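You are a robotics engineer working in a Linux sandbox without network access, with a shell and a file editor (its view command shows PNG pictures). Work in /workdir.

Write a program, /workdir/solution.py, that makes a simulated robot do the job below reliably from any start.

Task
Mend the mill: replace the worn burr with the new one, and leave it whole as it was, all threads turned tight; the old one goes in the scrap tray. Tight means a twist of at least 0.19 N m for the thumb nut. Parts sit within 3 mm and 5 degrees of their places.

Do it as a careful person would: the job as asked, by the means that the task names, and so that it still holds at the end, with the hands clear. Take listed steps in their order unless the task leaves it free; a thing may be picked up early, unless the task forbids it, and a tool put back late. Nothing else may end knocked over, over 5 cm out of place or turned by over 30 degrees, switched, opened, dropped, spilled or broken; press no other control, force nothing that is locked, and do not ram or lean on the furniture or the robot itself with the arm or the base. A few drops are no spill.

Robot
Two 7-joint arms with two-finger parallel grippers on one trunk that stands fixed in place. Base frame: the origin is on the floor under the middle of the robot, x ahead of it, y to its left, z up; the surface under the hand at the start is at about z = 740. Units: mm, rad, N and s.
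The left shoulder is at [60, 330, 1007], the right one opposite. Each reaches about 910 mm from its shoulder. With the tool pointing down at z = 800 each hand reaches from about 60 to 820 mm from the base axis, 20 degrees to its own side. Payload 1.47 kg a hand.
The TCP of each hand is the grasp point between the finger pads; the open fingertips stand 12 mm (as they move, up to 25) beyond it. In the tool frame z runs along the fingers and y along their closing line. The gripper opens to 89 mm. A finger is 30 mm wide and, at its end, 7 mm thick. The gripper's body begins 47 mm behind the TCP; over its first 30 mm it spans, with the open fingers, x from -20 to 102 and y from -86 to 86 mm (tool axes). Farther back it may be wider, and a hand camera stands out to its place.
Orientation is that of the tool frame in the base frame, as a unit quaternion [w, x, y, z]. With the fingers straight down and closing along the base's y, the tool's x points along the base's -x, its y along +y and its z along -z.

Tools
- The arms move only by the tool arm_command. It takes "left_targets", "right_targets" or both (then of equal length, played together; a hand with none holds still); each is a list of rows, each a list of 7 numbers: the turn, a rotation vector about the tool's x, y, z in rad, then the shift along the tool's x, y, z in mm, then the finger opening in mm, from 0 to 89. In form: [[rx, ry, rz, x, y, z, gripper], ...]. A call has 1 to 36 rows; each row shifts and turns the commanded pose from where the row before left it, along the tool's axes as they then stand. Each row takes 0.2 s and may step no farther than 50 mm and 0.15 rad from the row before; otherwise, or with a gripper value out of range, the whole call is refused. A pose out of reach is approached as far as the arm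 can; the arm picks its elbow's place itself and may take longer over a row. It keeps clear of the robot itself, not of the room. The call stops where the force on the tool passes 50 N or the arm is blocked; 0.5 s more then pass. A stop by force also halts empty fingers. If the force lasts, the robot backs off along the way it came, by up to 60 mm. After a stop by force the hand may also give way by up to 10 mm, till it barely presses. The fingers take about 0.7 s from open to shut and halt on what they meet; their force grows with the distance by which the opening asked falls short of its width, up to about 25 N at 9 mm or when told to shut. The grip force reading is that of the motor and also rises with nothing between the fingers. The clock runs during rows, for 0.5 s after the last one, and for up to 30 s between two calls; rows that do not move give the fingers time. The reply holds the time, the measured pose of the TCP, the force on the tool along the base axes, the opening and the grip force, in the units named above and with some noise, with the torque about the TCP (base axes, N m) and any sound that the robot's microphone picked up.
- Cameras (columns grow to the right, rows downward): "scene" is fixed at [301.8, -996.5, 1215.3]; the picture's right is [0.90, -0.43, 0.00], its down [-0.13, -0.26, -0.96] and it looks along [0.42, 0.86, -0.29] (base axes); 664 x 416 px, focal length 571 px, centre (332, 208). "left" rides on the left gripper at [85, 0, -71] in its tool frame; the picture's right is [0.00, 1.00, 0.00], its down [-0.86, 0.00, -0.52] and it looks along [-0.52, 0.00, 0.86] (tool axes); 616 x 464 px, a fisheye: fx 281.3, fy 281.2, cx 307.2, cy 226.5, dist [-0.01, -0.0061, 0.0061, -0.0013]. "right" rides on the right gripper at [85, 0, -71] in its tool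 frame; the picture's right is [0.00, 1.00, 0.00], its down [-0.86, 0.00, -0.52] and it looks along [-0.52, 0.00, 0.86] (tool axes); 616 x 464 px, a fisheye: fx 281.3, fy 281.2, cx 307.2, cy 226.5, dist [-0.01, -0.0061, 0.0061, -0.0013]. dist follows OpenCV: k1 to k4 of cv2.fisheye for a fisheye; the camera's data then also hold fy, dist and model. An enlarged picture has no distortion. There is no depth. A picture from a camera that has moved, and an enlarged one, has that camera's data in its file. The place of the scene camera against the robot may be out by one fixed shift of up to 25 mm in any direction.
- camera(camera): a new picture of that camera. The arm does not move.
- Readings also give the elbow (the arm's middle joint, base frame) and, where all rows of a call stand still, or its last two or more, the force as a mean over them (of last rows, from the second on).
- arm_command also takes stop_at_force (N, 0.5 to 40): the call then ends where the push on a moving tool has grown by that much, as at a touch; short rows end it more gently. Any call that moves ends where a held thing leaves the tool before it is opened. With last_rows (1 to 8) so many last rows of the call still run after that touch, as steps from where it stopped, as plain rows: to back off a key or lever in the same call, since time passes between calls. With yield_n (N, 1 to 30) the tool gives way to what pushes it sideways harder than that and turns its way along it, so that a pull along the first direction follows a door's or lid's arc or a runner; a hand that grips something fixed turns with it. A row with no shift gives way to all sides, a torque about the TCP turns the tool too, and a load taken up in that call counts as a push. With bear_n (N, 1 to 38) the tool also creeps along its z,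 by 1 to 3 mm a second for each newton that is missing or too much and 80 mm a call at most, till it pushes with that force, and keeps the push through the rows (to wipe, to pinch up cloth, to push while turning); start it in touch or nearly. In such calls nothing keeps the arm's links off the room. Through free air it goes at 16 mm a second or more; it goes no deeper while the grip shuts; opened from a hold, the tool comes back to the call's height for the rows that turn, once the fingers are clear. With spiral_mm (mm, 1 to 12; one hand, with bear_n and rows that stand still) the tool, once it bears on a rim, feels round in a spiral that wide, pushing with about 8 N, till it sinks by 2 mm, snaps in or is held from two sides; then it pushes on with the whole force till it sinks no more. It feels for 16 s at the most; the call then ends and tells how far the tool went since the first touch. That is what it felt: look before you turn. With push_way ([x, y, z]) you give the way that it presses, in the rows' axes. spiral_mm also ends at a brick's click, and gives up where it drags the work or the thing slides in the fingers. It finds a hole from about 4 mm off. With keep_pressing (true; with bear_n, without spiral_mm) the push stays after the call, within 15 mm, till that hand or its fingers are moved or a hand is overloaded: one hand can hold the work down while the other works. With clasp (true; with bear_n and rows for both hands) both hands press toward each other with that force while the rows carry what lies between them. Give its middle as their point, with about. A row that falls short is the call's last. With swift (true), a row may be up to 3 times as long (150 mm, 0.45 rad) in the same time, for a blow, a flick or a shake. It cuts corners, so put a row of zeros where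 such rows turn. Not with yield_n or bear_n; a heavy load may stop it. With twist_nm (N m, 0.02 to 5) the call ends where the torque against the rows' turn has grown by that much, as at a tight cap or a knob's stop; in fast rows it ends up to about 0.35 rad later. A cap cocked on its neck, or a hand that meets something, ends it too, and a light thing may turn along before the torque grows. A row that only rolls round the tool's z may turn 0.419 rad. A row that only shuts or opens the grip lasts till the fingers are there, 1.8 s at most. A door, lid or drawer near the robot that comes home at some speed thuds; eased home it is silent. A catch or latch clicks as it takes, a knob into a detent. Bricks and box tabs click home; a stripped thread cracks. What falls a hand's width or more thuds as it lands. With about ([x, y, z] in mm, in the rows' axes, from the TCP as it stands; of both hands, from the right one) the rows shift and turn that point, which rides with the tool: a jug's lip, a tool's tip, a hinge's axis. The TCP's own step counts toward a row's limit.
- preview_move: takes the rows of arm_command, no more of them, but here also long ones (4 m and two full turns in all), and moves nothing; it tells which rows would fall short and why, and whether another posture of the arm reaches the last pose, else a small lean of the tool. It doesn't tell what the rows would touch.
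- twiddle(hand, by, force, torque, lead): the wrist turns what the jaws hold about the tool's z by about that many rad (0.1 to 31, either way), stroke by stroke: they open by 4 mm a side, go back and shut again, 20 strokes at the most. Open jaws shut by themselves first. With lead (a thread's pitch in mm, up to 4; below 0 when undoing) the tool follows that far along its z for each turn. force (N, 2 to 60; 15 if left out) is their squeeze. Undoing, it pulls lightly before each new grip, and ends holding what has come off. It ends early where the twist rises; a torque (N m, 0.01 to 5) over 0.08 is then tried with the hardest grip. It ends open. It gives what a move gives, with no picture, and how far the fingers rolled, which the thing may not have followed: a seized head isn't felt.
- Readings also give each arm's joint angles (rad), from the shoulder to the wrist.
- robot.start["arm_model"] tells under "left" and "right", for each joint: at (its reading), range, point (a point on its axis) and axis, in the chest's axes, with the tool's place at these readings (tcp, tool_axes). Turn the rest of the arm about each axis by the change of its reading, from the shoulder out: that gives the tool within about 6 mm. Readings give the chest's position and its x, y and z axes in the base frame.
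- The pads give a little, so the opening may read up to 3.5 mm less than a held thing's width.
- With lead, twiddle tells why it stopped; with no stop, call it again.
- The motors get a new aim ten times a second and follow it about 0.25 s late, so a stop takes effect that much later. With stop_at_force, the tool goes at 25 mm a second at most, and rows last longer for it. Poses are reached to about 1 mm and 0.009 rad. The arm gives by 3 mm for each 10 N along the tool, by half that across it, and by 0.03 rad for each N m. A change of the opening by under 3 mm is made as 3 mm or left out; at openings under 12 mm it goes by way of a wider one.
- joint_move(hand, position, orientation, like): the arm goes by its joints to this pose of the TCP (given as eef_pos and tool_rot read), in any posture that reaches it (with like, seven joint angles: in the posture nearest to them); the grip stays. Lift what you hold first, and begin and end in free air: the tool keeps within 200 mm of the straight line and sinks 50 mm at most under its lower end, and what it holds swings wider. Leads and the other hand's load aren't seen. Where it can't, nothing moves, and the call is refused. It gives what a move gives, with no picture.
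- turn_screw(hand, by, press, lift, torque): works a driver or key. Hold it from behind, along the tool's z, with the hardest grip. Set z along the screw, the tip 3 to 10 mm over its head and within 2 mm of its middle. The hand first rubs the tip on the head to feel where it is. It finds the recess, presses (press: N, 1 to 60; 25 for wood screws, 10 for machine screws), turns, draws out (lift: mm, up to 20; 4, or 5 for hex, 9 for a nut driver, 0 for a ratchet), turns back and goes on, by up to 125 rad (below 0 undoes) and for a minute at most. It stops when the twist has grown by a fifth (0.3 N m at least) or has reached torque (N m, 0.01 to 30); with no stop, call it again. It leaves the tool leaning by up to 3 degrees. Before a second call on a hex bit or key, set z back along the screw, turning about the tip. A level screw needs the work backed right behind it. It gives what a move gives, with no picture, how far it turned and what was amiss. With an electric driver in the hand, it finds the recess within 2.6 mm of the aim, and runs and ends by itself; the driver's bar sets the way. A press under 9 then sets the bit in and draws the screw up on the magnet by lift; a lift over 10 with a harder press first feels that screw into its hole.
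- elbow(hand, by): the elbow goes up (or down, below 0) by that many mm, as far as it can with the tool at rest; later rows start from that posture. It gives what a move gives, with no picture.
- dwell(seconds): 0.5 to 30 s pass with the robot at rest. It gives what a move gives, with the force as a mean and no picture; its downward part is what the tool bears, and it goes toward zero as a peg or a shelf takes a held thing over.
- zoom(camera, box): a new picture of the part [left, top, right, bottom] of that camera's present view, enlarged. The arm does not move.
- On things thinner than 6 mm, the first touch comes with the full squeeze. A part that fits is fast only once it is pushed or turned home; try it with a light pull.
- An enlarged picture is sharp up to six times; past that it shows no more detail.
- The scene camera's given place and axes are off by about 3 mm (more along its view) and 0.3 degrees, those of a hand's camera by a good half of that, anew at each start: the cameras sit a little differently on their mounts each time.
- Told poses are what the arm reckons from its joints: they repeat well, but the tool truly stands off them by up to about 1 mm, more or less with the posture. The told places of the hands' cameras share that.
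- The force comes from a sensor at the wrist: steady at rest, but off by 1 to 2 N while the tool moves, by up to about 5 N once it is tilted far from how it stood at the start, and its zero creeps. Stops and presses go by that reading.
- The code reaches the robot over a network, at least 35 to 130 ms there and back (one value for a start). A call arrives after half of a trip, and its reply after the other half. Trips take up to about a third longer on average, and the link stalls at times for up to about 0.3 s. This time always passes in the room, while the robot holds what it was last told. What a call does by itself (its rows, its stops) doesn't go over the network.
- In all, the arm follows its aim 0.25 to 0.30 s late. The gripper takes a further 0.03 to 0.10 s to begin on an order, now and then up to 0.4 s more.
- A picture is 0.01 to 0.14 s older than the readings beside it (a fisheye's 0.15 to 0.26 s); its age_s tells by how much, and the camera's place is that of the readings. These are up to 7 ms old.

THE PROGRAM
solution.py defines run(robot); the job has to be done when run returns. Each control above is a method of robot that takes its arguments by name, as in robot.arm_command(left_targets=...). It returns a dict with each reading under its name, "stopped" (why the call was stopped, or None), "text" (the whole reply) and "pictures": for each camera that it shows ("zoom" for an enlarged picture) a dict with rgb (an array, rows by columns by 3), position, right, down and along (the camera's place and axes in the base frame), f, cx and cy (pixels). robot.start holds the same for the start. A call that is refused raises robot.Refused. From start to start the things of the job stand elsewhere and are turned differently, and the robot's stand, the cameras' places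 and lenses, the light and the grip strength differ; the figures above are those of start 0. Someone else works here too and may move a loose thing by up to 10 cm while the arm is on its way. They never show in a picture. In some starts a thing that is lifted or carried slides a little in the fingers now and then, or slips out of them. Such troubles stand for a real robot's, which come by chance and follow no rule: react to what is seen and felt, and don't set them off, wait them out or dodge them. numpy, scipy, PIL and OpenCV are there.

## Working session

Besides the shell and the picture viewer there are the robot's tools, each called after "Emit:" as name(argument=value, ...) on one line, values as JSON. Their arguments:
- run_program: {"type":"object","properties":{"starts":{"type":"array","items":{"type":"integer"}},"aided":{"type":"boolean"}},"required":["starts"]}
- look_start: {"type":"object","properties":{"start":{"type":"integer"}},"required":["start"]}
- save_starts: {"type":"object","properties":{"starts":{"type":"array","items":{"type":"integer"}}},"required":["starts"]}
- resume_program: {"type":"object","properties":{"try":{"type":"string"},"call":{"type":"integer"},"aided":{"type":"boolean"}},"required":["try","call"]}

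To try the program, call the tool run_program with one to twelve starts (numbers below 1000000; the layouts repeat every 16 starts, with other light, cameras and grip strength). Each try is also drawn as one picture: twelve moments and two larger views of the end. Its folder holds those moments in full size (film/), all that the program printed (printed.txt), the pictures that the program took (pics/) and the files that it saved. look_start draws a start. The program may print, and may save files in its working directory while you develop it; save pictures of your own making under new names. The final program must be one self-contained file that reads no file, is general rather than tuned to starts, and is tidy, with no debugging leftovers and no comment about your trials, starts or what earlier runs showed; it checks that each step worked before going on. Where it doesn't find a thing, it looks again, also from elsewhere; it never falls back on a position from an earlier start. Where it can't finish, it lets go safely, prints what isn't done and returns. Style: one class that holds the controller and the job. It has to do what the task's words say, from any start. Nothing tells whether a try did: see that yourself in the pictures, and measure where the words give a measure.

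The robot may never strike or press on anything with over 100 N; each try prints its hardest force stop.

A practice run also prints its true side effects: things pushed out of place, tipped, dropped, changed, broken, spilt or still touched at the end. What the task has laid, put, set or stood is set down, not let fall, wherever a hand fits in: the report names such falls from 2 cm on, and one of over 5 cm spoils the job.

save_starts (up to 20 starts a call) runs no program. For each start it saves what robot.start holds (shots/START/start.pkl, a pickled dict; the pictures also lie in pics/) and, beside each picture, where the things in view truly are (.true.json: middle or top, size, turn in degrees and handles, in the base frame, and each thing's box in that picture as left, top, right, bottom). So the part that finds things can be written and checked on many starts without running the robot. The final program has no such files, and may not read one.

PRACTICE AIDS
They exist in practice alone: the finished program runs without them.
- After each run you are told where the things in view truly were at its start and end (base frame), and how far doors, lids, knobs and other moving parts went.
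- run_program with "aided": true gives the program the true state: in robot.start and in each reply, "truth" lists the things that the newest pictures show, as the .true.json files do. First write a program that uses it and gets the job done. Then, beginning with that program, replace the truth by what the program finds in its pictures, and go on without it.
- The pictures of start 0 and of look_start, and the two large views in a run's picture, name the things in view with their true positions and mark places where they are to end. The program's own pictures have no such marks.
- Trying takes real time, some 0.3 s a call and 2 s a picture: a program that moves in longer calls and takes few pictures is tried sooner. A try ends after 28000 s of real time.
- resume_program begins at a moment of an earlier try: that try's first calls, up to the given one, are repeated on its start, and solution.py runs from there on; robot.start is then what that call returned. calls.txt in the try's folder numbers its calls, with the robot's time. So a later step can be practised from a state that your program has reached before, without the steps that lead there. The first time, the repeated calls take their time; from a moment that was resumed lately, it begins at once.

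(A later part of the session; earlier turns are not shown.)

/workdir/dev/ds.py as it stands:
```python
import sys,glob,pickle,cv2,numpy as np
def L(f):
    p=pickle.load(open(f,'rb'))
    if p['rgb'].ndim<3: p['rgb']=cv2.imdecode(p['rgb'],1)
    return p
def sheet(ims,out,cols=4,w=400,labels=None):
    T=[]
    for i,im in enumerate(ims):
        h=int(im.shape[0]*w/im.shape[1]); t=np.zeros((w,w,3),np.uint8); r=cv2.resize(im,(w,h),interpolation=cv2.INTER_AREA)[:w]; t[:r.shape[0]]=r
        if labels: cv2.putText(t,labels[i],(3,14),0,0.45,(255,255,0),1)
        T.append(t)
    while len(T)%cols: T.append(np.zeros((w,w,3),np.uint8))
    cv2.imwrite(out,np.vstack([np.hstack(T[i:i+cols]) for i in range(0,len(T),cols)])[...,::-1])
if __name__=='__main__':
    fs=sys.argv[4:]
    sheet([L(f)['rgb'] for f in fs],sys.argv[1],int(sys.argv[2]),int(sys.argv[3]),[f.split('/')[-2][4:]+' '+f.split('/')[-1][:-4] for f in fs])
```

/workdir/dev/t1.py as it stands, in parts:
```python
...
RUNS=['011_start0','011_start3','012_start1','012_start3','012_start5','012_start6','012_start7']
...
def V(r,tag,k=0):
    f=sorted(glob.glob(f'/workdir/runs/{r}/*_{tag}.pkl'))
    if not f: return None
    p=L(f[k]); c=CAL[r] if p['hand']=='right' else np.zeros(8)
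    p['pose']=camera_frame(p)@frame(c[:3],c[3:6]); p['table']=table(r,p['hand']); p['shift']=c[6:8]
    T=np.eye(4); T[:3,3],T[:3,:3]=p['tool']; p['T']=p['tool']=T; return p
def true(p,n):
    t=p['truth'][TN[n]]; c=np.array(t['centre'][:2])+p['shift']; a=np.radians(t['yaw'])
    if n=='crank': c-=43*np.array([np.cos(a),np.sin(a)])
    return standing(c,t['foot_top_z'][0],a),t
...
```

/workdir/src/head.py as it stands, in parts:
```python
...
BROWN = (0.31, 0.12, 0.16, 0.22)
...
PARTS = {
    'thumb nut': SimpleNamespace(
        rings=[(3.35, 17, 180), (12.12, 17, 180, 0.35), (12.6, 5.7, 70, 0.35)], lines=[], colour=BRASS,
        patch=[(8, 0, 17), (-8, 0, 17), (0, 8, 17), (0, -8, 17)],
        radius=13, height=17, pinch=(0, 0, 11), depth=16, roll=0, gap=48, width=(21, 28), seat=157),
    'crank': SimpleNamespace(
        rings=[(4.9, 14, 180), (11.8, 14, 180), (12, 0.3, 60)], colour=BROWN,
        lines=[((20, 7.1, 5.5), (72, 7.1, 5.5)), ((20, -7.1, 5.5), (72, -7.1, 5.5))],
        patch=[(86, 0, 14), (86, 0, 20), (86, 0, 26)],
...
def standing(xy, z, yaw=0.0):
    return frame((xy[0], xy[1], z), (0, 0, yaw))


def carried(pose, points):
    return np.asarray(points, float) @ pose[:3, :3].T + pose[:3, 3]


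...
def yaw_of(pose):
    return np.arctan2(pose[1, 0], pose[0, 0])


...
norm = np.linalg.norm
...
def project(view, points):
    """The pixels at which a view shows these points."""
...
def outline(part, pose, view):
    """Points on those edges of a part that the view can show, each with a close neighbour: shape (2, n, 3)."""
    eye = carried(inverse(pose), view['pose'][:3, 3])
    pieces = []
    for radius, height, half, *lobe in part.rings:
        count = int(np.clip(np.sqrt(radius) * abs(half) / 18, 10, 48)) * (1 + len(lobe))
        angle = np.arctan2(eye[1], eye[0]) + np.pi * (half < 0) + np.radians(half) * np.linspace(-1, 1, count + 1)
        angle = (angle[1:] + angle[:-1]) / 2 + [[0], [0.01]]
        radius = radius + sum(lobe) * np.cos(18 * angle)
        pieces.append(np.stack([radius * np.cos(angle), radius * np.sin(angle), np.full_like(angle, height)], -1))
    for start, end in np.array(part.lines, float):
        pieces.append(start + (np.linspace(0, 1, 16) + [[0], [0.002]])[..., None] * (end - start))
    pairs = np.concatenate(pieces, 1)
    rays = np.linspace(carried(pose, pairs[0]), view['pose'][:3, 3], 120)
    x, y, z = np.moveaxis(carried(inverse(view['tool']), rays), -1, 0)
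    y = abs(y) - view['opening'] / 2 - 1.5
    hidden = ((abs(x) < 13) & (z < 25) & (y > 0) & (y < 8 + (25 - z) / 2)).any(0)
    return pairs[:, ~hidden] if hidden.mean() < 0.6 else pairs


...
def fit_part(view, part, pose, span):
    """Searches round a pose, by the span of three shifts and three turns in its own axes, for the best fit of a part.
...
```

```bash
cd /workdir; cat > dev/t3.py <<'E'
from t1 import *
ims=[]
def crop(v,part,pose,c,half,k=4):
    u=project(v,carried(pose,c)); x0,y0=int(max(0,u[0]-half)),int(max(0,u[1]-half))
    im=cv2.resize(v['rgb'][y0:y0+2*half,x0:x0+2*half],None,fx=k,fy=k,interpolation=cv2.INTER_CUBIC); im=(255*(im/255)**.7).astype(np.uint8)
    for q in project(v,carried(pose,outline(part,pose,v)[0])): cv2.circle(im,tuple(int(round(((x-o)+.5)*k*8-4)) for x,o in zip(q,(x0,y0))),14,(0,255,0),-1,16,3)
    return im
for tag in ['mill_low','mill_fit','crank_on']:
  for r in ['011_start0','012_start1','012_start7']:
    n='crank'; v=V(r,tag); T,t=true(v,n); p2,e2=fit_part(v,PARTS[n],T,[3,3,0,0,0,.1]); print(t)
    ims.append(crop(v,PARTS[n],p2,np.array([15,0,8.]),130))
sheet(ims,'pics/s1.png',3,620)
E
python dev/t3.py
```

```text
{'name': 'mill crank', 'centre': [480.0, -29.0, 759.0], 'size': [110.0, 24.0, 38.0], 'yaw': -90.0, 'tilt': 0, 'foot_top_z': [740.0, 778.0], 't': 245.8}
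{'name': 'mill crank', 'centre': [431.0, -30.0, 759.0], 'size': [110.0, 24.0, 38.0], 'yaw': -90.0, 'tilt': 0, 'foot_top_z': [740.0, 778.0], 't': 241.9}
{'name': 'mill crank', 'centre': [431.0, -30.0, 759.0], 'size': [110.0, 24.0, 38.0], 'yaw': -90.0, 'tilt': 0, 'foot_top_z': [740.0, 778.0], 't': 234.4}
{'name': 'mill crank', 'centre': [681.0, -152.0, 939.0], 'size': [110.0, 24.0, 38.0], 'yaw': -89.0, 'tilt': 0, 'foot_top_z': [920.0, 959.0], 't': 254.4}
{'name': 'mill crank', 'centre': [631.0, -153.0, 938.0], 'size': [110.0, 24.0, 38.0], 'yaw': -89.0, 'tilt': 0, 'foot_top_z': [919.0, 958.0], 't': 250.6}
{'name': 'mill crank', 'centre': [629.0, -153.0, 939.0], 'size': [110.0, 24.0, 38.0], 'yaw': -90.0, 'tilt': 0, 'foot_top_z': [920.0, 958.0], 't': 242.7}
{'name': 'mill crank', 'centre': [680.0, -154.0, 899.0], 'size': [110.0, 24.0, 38.0], 'yaw': -90.0, 'tilt': 4, 'foot_top_z': [876.0, 922.0], 't': 105.8}
{'name': 'mill crank', 'centre': [630.0, -154.0, 899.0], 'size': [110.0, 24.0, 38.0], 'yaw': -90.0, 'tilt': 4, 'foot_top_z': [876.0, 922.0], 't': 104.8}
{'name': 'mill crank', 'centre': [630.0, -154.0, 899.0], 'size': [110.0, 24.0, 38.0], 'yaw': -90.0, 'tilt': 4, 'foot_top_z': [876.0, 922.0], 't': 105.5}
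```

View /workdir/pics/s1.png

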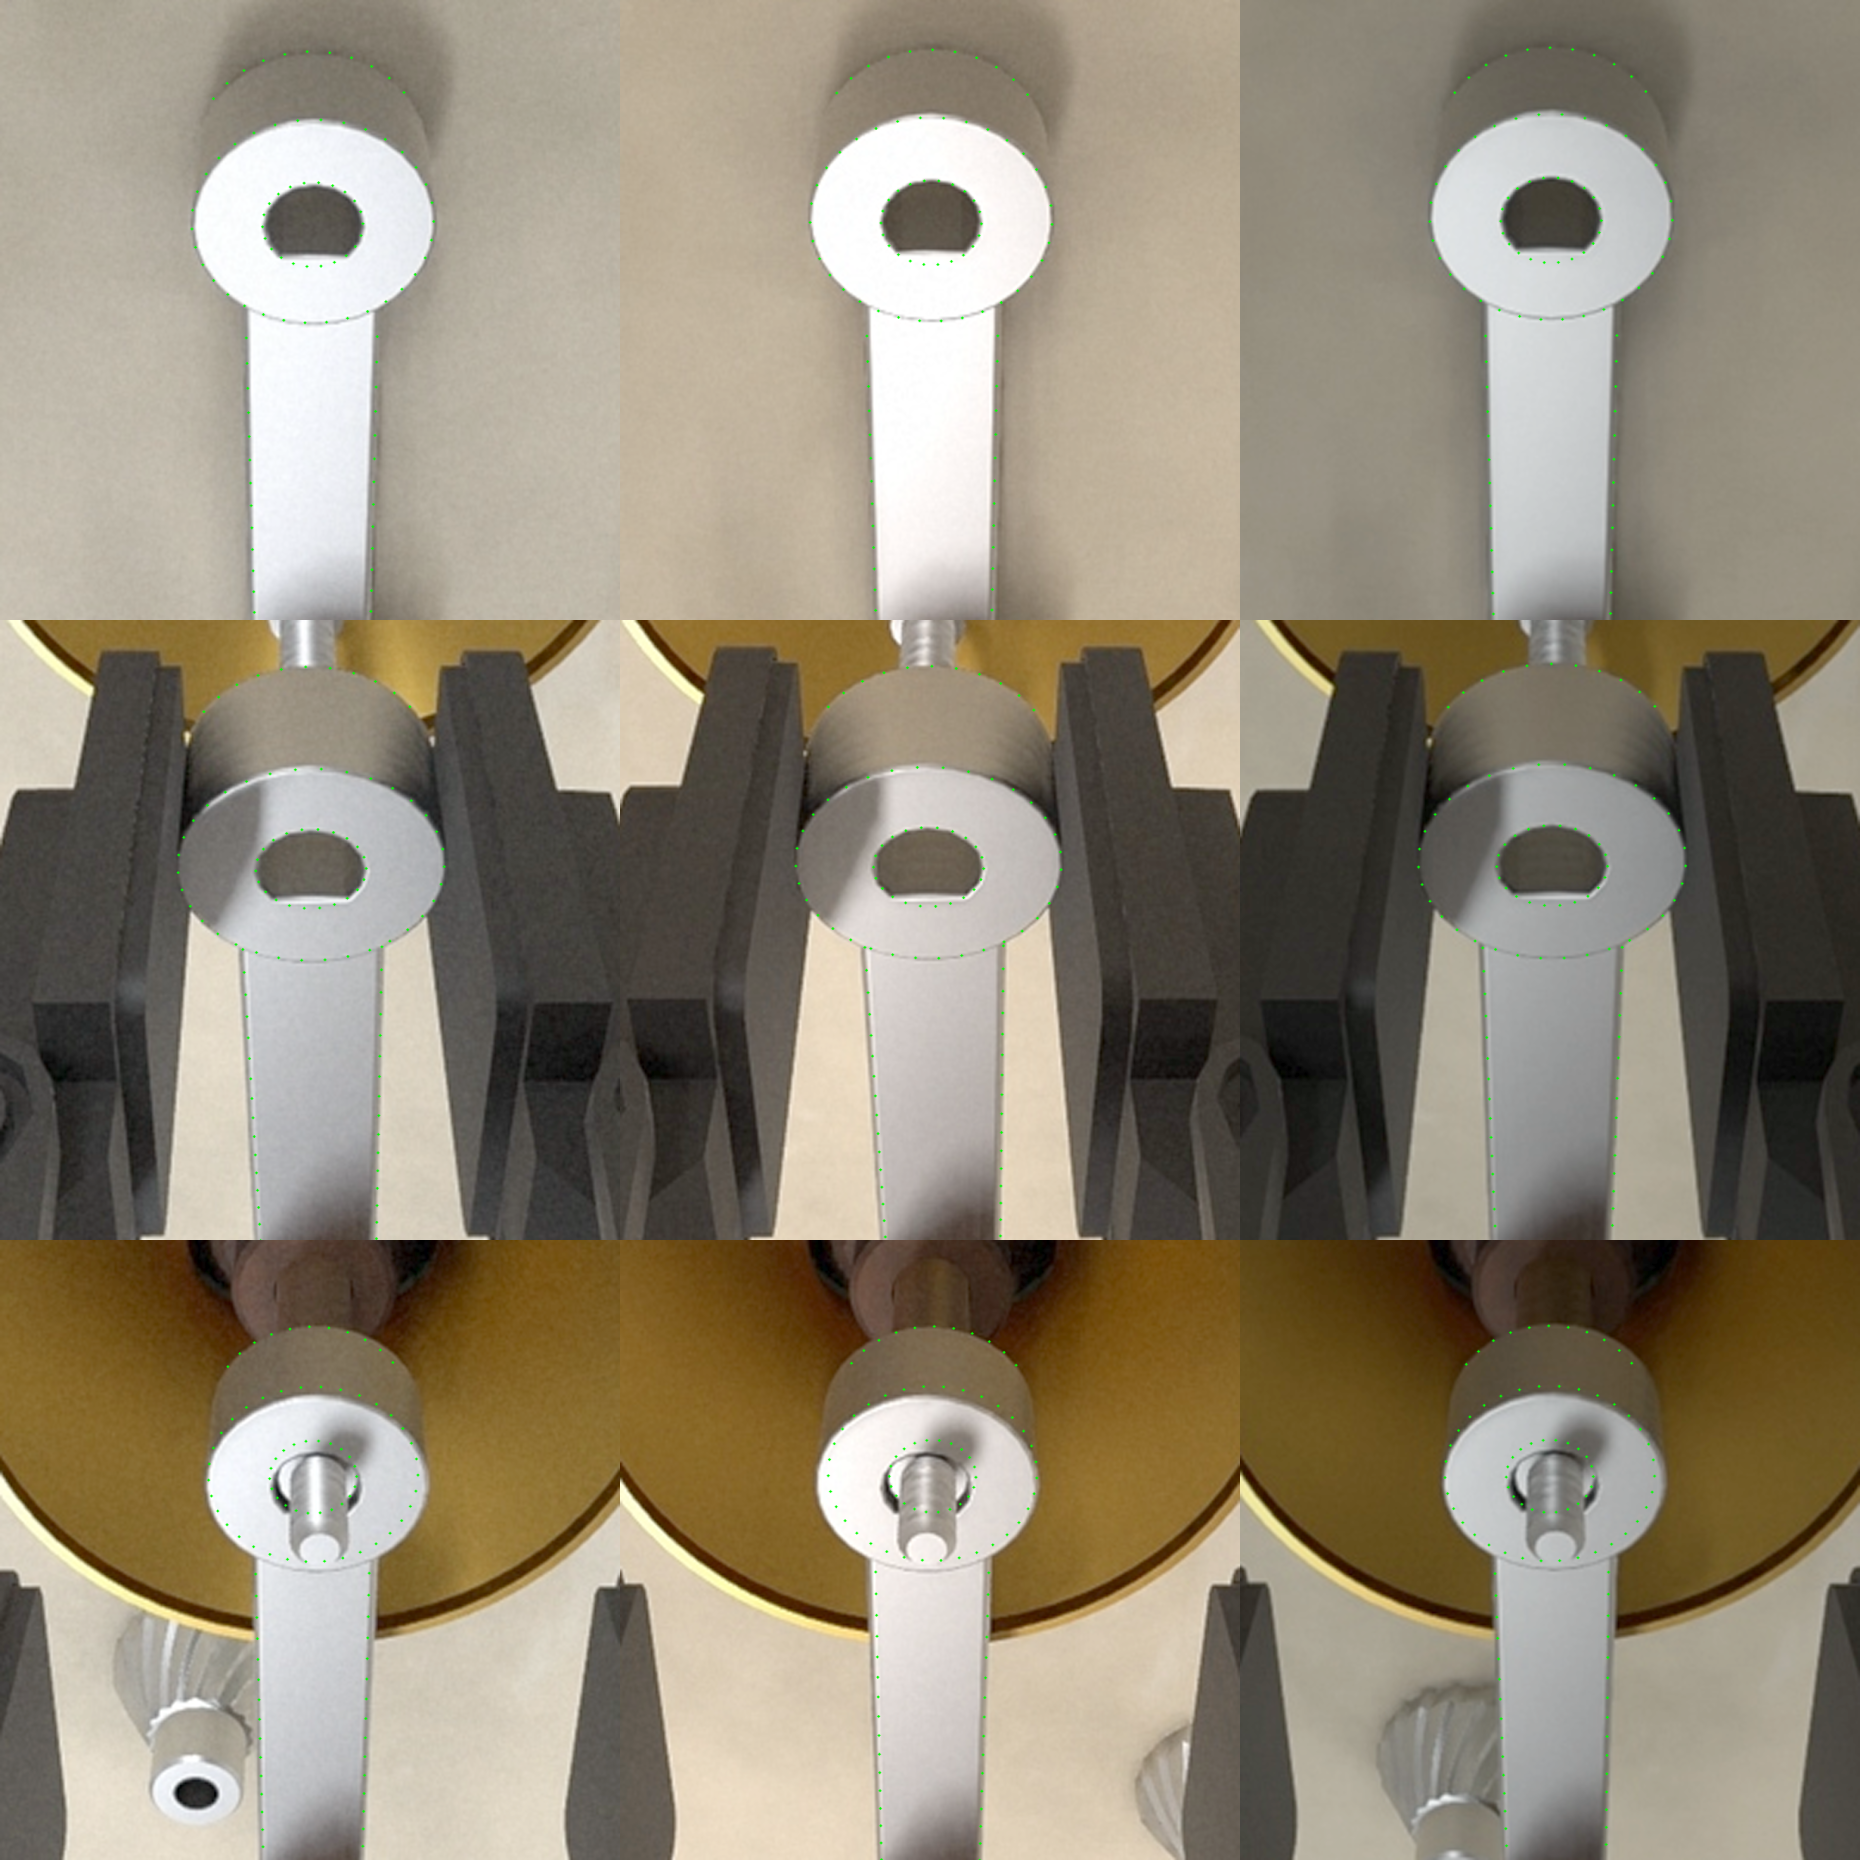

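```bash
cd /workdir; python - <<'E'
s=open('src/head.py').read()
s=s.replace("rings=[(4.9, 14, 180), (11.8, 14, 180), (12, 0.3, 60)], colour=BROWN,\n        lines=[((20, 7.1, 5.5), (72, 7.1, 5.5)), ((20, -7.1, 5.5), (72, -7.1, 5.5))],",
"rings=[(4.9, 14, 125), (11.8, 14, 180), (11.8, 0.1, 70)], colour=BROWN,\n        lines=[((20, 7, 5.5), (72, 7, 5.5)), ((20, -7, 5.5), (72, -7, 5.5)), ((3.3, -2.8, 14), (3.3, 2.8, 14))],")
s=s.replace("""        pieces.append(start + (np.linspace(0, 1, 16) + [[0], [0.002]])[..., None] * (end - start))""","""        shares = np.linspace(0, 1, int(4 + norm(end - start) / 4)) + [[0], [0.002]]
        pieces.append(start + shares[..., None] * (end - start))""")
open('src/head.py','w').write(s)
E
python dev/t1.py | grep mill_fit; cat > dev/t4.py <<'E'
from t1 import *
rng=np.random.default_rng(1)
for tag,n0 in [('thumb_high','thumb nut'),('new_high','new burr'),('worn_high','worn burr'),('mill_high','crank'),('hop_low','hopper'),('over','new burr'),('tray_done','worn burr')]:
    for r in RUNS:
        v=V(r,tag)
        if v is None: continue
        T,t=true(v,n0); out=''
        for n in PARTS:
            P=standing(T[:2,3]+rng.uniform(-80,80,2),T[2,3],yaw_of(T)+rng.uniform(-1,1)); t0=time.time()
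            p,e=fit_part(v,PARTS[n],P,[130,130,0,0,0,3.15 if n=='crank' else .3*(n=='thumb nut')])
            d=min((norm((p-true(v,m)[0])[:2,3]),m) for m in PARTS)
            out+=' | %s%s %.2f'%('*' if n==n0 else '',n[:5],e)+(' @%s %.1f'%(d[1][:5],d[0]) if d[0]<25 else '')
        print(tag,r,out,'%.1fs'%(time.time()-t0))
E
python dev/t4.py
```

```text
mill_fit 011_start0 rel [-1.04  1.18  0.41] [-0.   -0.91  0.92] vs truth [-0.59 -0.45  1.21] tilt 0 e 0.82 c 0.00  0.3s
mill_fit 012_start1 rel [0.51 0.41 0.14] [-0.   -0.45  0.5 ] vs truth [0.02 0.79 0.84] tilt 0 e 0.83 c 0.00  0.3s
mill_fit 012_start3 rel [-0.46  0.2   1.02] [ 0.   -0.7   0.43] vs truth [ 0.8  -0.33  0.62] tilt 0 e 0.82 c 0.00  0.3s
mill_fit 012_start7 rel [-1.34  0.03  0.67] [ 0.   -0.17 -0.08] vs truth [ 0.1  -0.14  0.58] tilt 0 e 0.86 c 0.00  0.3s
thumb_high 011_start0  | *thumb 0.81 @thumb 0.4 | crank 0.07 | hoppe 0.12 | worn  -0.01 @thumb 8.9 | new b 0.27 0.4s
thumb_high 012_start1  | *thumb 0.87 @thumb 0.1 | crank 0.07 @thumb 1.0 | hoppe -0.05 | worn  0.03 @thumb 8.4 | new b 0.33 @thumb 16.9 0.4s
thumb_high 012_start3  | *thumb 0.86 @thumb 0.4 | crank 0.07 @thumb 1.6 | hoppe -0.04 @thumb 16.0 | worn  0.01 @thumb 17.0 | new b 0.30 @thumb 15.7 0.5s
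thumb_high 012_start7  | *thumb 0.87 @thumb 0.8 | crank 0.09 @thumb 1.1 | hoppe 0.01 | worn  0.03 @thumb 9.8 | new b 0.30 @thumb 16.6 0.4s
new_high 011_start0  | thumb 0.14 | crank 0.15 | hoppe -0.05 @hoppe 1.9 | worn  0.32 @new b 0.7 | *new b 0.66 @new b 0.7 0.4s
new_high 012_start1  | thumb 0.19 | crank 0.15 @new b 10.2 | hoppe 0.03 | worn  0.46 @new b 0.8 | *new b 0.82 @new b 0.8 0.4s
new_high 012_start3  | thumb 0.23 | crank 0.19 @new b 9.1 | hoppe 0.23 | worn  0.43 @new b 0.3 | *new b 0.79 @new b 0.3 0.4s
new_high 012_start7  | thumb 0.15 | crank 0.18 @new b 10.5 | hoppe 0.13 | worn  0.47 @new b 0.3 | *new b 0.83 @new b 0.1 0.4s
worn_high 011_start0  | thumb 0.12 @worn  9.3 | crank 0.45 @crank 1.4 | hoppe -0.19 @worn  12.3 | *worn  0.88 @worn  1.2 | new b 0.49 @worn  1.2 0.4s
worn_high 012_start1  | thumb 0.08 @worn  6.3 | crank 0.25 | hoppe -0.20 @worn  11.3 | *worn  0.88 @worn  1.5 | new b 0.52 @worn  1.5 0.4s
worn_high 012_start3  | thumb 0.42 @thumb 0.9 | crank 0.09 @worn  10.3 | hoppe -0.08 | *worn  0.86 @worn  0.2 | new b 0.52 @worn  0.3 0.4s
worn_high 012_start5  | thumb 0.12 @worn  10.5 | crank 0.34 @worn  12.9 | hoppe -0.10 | *worn  0.88 @worn  2.6 | new b 0.52 @worn  2.6 0.4s
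worn_high 012_start7  | thumb 0.21 @crank 0.9 | crank 0.55 @crank 0.6 | hoppe -0.09 | *worn  0.85 @worn  1.2 | new b 0.53 @crank 4.2 0.4s
mill_high 011_start0  | thumb 0.21 @crank 2.8 | *crank 0.86 @crank 0.5 | hoppe -0.22 | worn  0.48 | new b 0.59 @crank 10.1 0.4s
mill_high 012_start1  | thumb 0.15 @crank 1.0 | *crank 0.83 @crank 0.7 | hoppe -0.25 | worn  0.48 | new b 0.57 @crank 8.7 0.4s
mill_high 012_start3  | thumb 0.17 @crank 1.8 | *crank 0.91 @crank 0.1 | hoppe -0.25 | worn  0.43 | new b 0.59 @crank 9.0 0.4s
mill_high 012_start7  | thumb 0.19 @crank 2.2 | *crank 0.85 @crank 0.3 | hoppe -0.10 | worn  0.48 | new b 0.59 @crank 9.4 0.5s
hop_low 011_start0  | thumb 0.23 @hoppe 19.4 | crank 0.01 | *hoppe 0.82 @hoppe 0.4 | worn  0.08 @hoppe 19.4 | new b 0.36 0.4s
hop_low 012_start1  | thumb 0.28 @hoppe 14.4 | crank -0.02 @hoppe 16.2 | *hoppe 0.83 @hoppe 0.3 | worn  0.12 | new b 0.25 0.4s
hop_low 012_start3  | thumb 0.24 | crank 0.13 | *hoppe 0.74 @hoppe 0.7 | worn  0.07 @hoppe 24.7 | new b 0.24 0.4s
hop_low 012_start7  | thumb 0.46 @thumb 0.8 | crank 0.05 | *hoppe 0.80 @hoppe 0.4 | worn  0.05 @hoppe 20.0 | new b 0.23 0.4s
over 011_start0  | thumb 0.27 | crank 0.01 @new b 15.5 | hoppe 0.42 | worn  0.28 @new b 0.8 | *new b 0.64 @new b 0.7 0.4s
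over 011_start3  | thumb 0.31 | crank 0.25 | hoppe -0.06 @new b 15.3 | worn  0.40 @new b 0.8 | *new b 0.78 @new b 0.9 0.4s
over 012_start1  | thumb 0.45 | crank 0.42 | hoppe -0.02 | worn  0.47 | *new b 0.73 @new b 1.6 0.4s
over 012_start3  | thumb 0.44 | crank 0.35 | hoppe 0.12 | worn  0.58 @new b 1.0 | *new b 0.92 @new b 1.0 0.4s
over 012_start5  | thumb 0.07 @new b 21.8 | crank 0.24 | hoppe -0.03 | worn  0.48 | *new b 0.73 @new b 6.7 0.4s
over 012_start6  | thumb 0.32 @new b 21.1 | crank 0.31 | hoppe 0.17 | worn  0.56 @new b 2.3 | *new b 0.92 @new b 2.2 0.4s
over 012_start7  | thumb 0.44 | crank 0.35 | hoppe 0.51 | worn  0.48 | *new b 0.66 @new b 1.7 0.4s
tray_done 011_start0  | thumb 0.29 @worn  11.1 | crank 0.44 | hoppe 0.12 @worn  17.8 | *worn  0.86 @worn  1.5 | new b 0.51 @worn  1.4 0.4s
tray_done 012_start1  | thumb 0.19 @worn  9.4 | crank 0.41 @worn  11.2 | hoppe 0.05 | *worn  0.85 @worn  1.7 | new b 0.50 @worn  1.7 0.4s
tray_done 012_start3  | thumb 0.23 @worn  10.5 | crank 0.44 @worn  11.7 | hoppe 0.04 | *worn  0.86 @worn  1.4 | new b 0.51 @worn  1.4 0.4s
tray_done 012_start5  | thumb 0.18 @worn  12.5 | crank 0.33 | hoppe 0.14 @worn  24.0 | *worn  0.86 @worn  1.8 | new b 0.50 @worn  1.8 0.4s
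tray_done 012_start7  | thumb 0.16 @worn  9.8 | crank 0.49 @worn  11.4 | hoppe 0.04 @worn  24.4 | *worn  0.86 @worn  1.3 | new b 0.49 @worn  1.4 0.4s
```

```bash
cd /workdir && cat src/head.py
```

```text
"""Mends a hand mill: takes it apart, swaps the worn burr for the new one and builds it up again.

Poses are 4 x 4 matrices in the base frame (mm, rad). A part's pose lies at the middle of its foot, with z
along its bore. Parts are found, on the table and in the fingers, by fitting their edges to the hand cameras'
pictures. A LookupError means that a part is not where it should be, and the step is tried again;
a RuntimeError ends the job.
"""
from types import SimpleNamespace

import cv2
import numpy as np
from scipy.optimize import least_squares
from scipy.spatial.transform import Rotation

TABLE = 740.0
SIDE = {'left': 1, 'right': -1}

# Colours as log(R/G) and log(G/B) against the table's, each with its tolerance.
BRASS = (0.24, 0.88, 0.22, 0.40)
BROWN = (0.31, 0.12, 0.16, 0.22)
STEEL = (-0.04, -0.07, 0.16, 0.25)

# rings: radius, height, and the half angle (degrees) of the arc that shows on the camera's side (below 0: far side).
# lines: straight edges. patch: points that show the colour. pinch: where the pads meet the part, depth: how far
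# beyond the TCP that is, roll: the hand's lean. width: the opening in a hold. seat: the foot's height on the mill.
BURR = dict(rings=[(5.35, 46, 180), (10.15, 46, 180), (11, 45, 90), (23.6, 1.5, 85)], lines=[],
            patch=[(8, 0, 46), (-8, 0, 46), (0, 8, 46), (0, -8, 46), (0, 0, 12)],
            radius=24, height=46, pinch=(0, 0, 39), depth=21, roll=0, gap=52, width=(17, 26), seat=65)
PARTS = {
    'thumb nut': SimpleNamespace(
        rings=[(3.35, 17, 180), (12.12, 17, 180, 0.35), (12.6, 5.7, 70, 0.35)], lines=[], colour=BRASS,
        patch=[(8, 0, 17), (-8, 0, 17), (0, 8, 17), (0, -8, 17)],
        radius=13, height=17, pinch=(0, 0, 11), depth=16, roll=0, gap=48, width=(21, 28), seat=157),
    'crank': SimpleNamespace(
        rings=[(4.9, 14, 125), (11.8, 14, 180), (11.8, 0.1, 70)], colour=BROWN,
        lines=[((20, 7, 5.5), (72, 7, 5.5)), ((20, -7, 5.5), (72, -7, 5.5)), ((3.3, -2.8, 14), (3.3, 2.8, 14))],
        patch=[(86, 0, 14), (86, 0, 20), (86, 0, 26)],
        radius=12, height=38, pinch=(0, 0, 8), depth=18.5, roll=0, gap=48, width=(20, 27), seat=143),
    'hopper': SimpleNamespace(
        rings=[(46, 60, 180), (44.5, 60, 180), (44.5, 56.3, -80), (46, 56, 60), (37, 8, 60), (37, 12, 90), (28, 14, 60)],
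        lines=[], colour=BRASS, patch=[(30, 0, 50), (-30, 0, 50), (0, 30, 50), (0, -30, 50)],
        radius=46, height=60, pinch=(0, 43, 58), depth=3, roll=np.radians(38), gap=26, width=(4, 13), seat=69),
    'worn burr': SimpleNamespace(colour=BROWN, **BURR),
    'new burr': SimpleNamespace(colour=STEEL, **BURR),
}


def frame(position=(0, 0, 0), turn=(0, 0, 0)):
    pose = np.eye(4)
    pose[:3, :3] = Rotation.from_rotvec(turn).as_matrix()
    pose[:3, 3] = position
    return pose


def standing(xy, z, yaw=0.0):
    return frame((xy[0], xy[1], z), (0, 0, yaw))


def carried(pose, points):
    return np.asarray(points, float) @ pose[:3, :3].T + pose[:3, 3]


def turn_of(pose):
    return Rotation.from_matrix(pose[:3, :3]).as_rotvec()


def yaw_of(pose):
    return np.arctan2(pose[1, 0], pose[0, 0])


def wrapped(angle):
    return (angle + np.pi) % (2 * np.pi) - np.pi


DOWN = frame(turn=(0, np.pi, 0))
inverse = np.linalg.inv
norm = np.linalg.norm


def camera_frame(picture):
    axes = Rotation.from_matrix(np.column_stack([picture['right'], picture['down'], picture['along']]))
    return frame(picture['position'], axes.as_rotvec())


def project(view, points):
    """The pixels at which a view shows these points."""
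    x, y, z = np.moveaxis((points - view['pose'][:3, 3]) @ view['pose'][:3, :3], -1, 0)
    if view.get('model') == 'fisheye':
        radius = np.hypot(x, y)
        angle = np.arctan2(radius, z)
        scale = angle * np.polyval([*view['dist'][::-1], 1], angle ** 2) / np.maximum(radius, 1e-9)
    else:
        scale = 1 / np.maximum(z, 1e-3)
    return np.stack([view['cx'] + view['f'] * x * scale, view['cy'] + view.get('fy', view['f']) * y * scale], -1)


def sample(image, pixels):
    return cv2.remap(image, pixels.astype(np.float32), None, cv2.INTER_LINEAR)


def tints(rgb):
    level = np.log(cv2.GaussianBlur(rgb, (0, 0), 1.2).astype(np.float32) + 6)
    return level[..., :2] - level[..., 1:]


def likeness(view, colour):
    """For each pixel, from 0 to 1, how well it has this colour."""
    off = (tints(view['rgb']) - view['table'] - colour[:2]) / colour[2:]
    return np.exp(-(off ** 2).sum(-1) ** 2).astype(np.float32)


def edge_field(view, blur):
    """The colour gradient as a doubled-angle vector with its strength, so that light and dark sides count alike."""
    image = cv2.GaussianBlur(np.log(view['rgb'].astype(np.float32) + 25), (0, 0), blur)
    gx, gy = cv2.Sobel(image, -1, 1, 0) * blur / 8, cv2.Sobel(image, -1, 0, 1) * blur / 8
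    return np.dstack([(gx * gx - gy * gy).sum(2), (2 * gx * gy).sum(2), (gx * gx + gy * gy).sum(2)])


def across(field, normals):
    """The part of sampled edge strength that lies across these normals."""
    nx, ny = normals[..., 0], normals[..., 1]
    return field[..., 0] * (nx * nx - ny * ny) + field[..., 1] * 2 * nx * ny


def outline(part, pose, view):
    """Points on those edges of a part that the view can show, each with a close neighbour: shape (2, n, 3)."""
    eye = carried(inverse(pose), view['pose'][:3, 3])
    pieces = []
    for radius, height, half, *lobe in part.rings:
        count = int(np.clip(np.sqrt(radius) * abs(half) / 18, 10, 48)) * (1 + len(lobe))
        angle = np.arctan2(eye[1], eye[0]) + np.pi * (half < 0) + np.radians(half) * np.linspace(-1, 1, count + 1)
        angle = (angle[1:] + angle[:-1]) / 2 + [[0], [0.01]]
        radius = radius + sum(lobe) * np.cos(18 * angle)
        pieces.append(np.stack([radius * np.cos(angle), radius * np.sin(angle), np.full_like(angle, height)], -1))
    for start, end in np.array(part.lines, float):
        shares = np.linspace(0, 1, int(4 + norm(end - start) / 4)) + [[0], [0.002]]
        pieces.append(start + shares[..., None] * (end - start))
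    pairs = np.concatenate(pieces, 1)
    rays = np.linspace(carried(pose, pairs[0]), view['pose'][:3, 3], 120)
    x, y, z = np.moveaxis(carried(inverse(view['tool']), rays), -1, 0)
    y = abs(y) - view['opening'] / 2 - 1.5
    hidden = ((abs(x) < 13) & (z < 25) & (y > 0) & (y < 8 + (25 - z) / 2)).any(0)
    return pairs[:, ~hidden] if hidden.mean() < 0.6 else pairs


def shifted(points, pose, pivot, moves):
    """A part's points in the base frame for each small move (shift, then turn about the pivot) from its pose."""
    turns = Rotation.from_rotvec(moves[:, 3:]).as_matrix().transpose(0, 2, 1)
    return carried(pose, (points[..., None, :, :] - pivot) @ turns + pivot + moves[:, None, :3])


def traced(view, pairs):
    """Pixels and picture normals of pairs of neighbouring edge points."""
    pixels, beside = project(view, pairs)
    normals = (beside - pixels)[..., ::-1] * [1, -1]
    return pixels, normals / (norm(normals, axis=-1, keepdims=True) + 1e-12)


def nearest_edges(field, pixels, normals, reach):
    """The strongest edge within reach of each pixel along its normal, and a weight for how clear it is."""
    steps = np.linspace(-reach, reach, 21)
    found = sample(field, pixels[:, None] + steps[:, None] * normals[:, None])
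    strength = np.sqrt(np.maximum(0, across(found, normals[:, None])))
    before, here, after = strength[:, :-2], strength[:, 1:-1], strength[:, 2:]
    peaks = here * (here > before) * (here >= after)
    best = np.arange(len(pixels)), (peaks * np.exp(-(steps[1:-1] / reach) ** 2)).argmax(1)
    bend = np.minimum(before[best] - 2 * here[best] + after[best], -1e-9)
    offset = steps[1:-1][best[1]] + reach / 10 * np.clip((before[best] - after[best]) / (2 * bend), -0.5, 0.5)
    return pixels + offset[:, None] * normals, peaks[best] ** 2 / (found[:, 1:-1, 2][best] + 0.02 ** 2)


def fit_part(view, part, pose, span):
    """Searches round a pose, by the span of three shifts and three turns in its own axes, for the best fit of a part.

    Gives that pose and its score: the share of the part's edges that show there, less if the colour is wrong.
    """
    span, pivot = np.array(span, float), np.array(part.pinch, float)
    pairs, patch, colour = outline(part, pose, view), np.array(part.patch, float), likeness(view, part.colour)
    scale = view['f'] / norm(carried(pose, pivot) - view['pose'][:3, 3])
    fields = {blur: edge_field(view, max(0.9, blur * scale)) for blur in (1.4, 0.8, 0.4, 0.2)}
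    probes = np.vstack([np.zeros(6), np.eye(6) * 1e-3])

    def score(moves, blur, every=1):
        pixels, normals = traced(view, shifted(pairs[:, ::every], pose, pivot, moves))
        found = sample(fields[blur], pixels)
        tint = sample(colour, project(view, shifted(patch, pose, pivot, moves))).mean(1)
        return (across(found, normals) / (found[..., 2] + 0.025 ** 2)).mean(1) - np.maximum(0, 0.35 - tint)

    def settled(move):
        for blur, reach in ((0.8, 2.5), (0.4, 1.6), (0.4, 1.0), (0.2, 0.7), (0.2, 0.5), (0.2, 0.5)):
            pixels, normals = traced(view, shifted(pairs, pose, pivot, move + probes))
            found, weight = nearest_edges(fields[blur], pixels[0], normals[0], max(2.0, reach * scale))
            miss = ((pixels - found) * normals[0]).sum(-1)
            weight = weight / np.hypot(1, miss[0] / max(1.0, blur * scale))
            slopes = (miss[1:] - miss[0]).T * 1e3 * span * weight[:, None]
            step = np.linalg.solve(slopes.T @ slopes + 4 * np.eye(6), slopes.T @ (miss[0] * weight))
            move = np.clip(move - span * step, -span, span)
        return move

    random = np.random.default_rng(0)
    moves = random.uniform(-1, 1, (int(6000 + 1.5 * span[0] * span[1]), 6)) * span
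    scores = np.concatenate([score(some, 1.4, 2) for some in np.array_split(moves, len(moves) // 3000)])
    moves = np.repeat(moves[np.argsort(-scores)[:100]], 40, 0)
    moves = np.clip(moves + random.normal(size=moves.shape) * [1, 1, 1, 0.025, 0.025, 0.025], -span, span)
    moves[::2, 5] = random.uniform(-1, 1, len(moves) // 2) * span[5]
    moves, seeds = moves[np.argsort(-score(moves, 0.8, 2))], [np.zeros(6)]
    while len(moves) and len(seeds) < 20:
        seeds.append(moves[0])
        moves = moves[norm((moves - moves[0]) * [1, 1, 1, 30, 30, 30], axis=1) > 1.5]
    moves = np.array([settled(seed) for seed in seeds])
    scores = (score(moves, 0.2) + score(moves, 0.4)) / 2
    move = moves[scores.argmax()]
    return pose @ frame(pivot + move[:3], move[3:]) @ frame(-pivot), scores.max()


def grip_on(part, tilt=0.0):
    """The tool's pose in a part's frame; the tilt leans the fingers toward the camera's side."""
    return frame(part.pinch) @ DOWN @ frame(turn=(part.roll, tilt, 0)) @ frame((0, 0, -part.depth))
```

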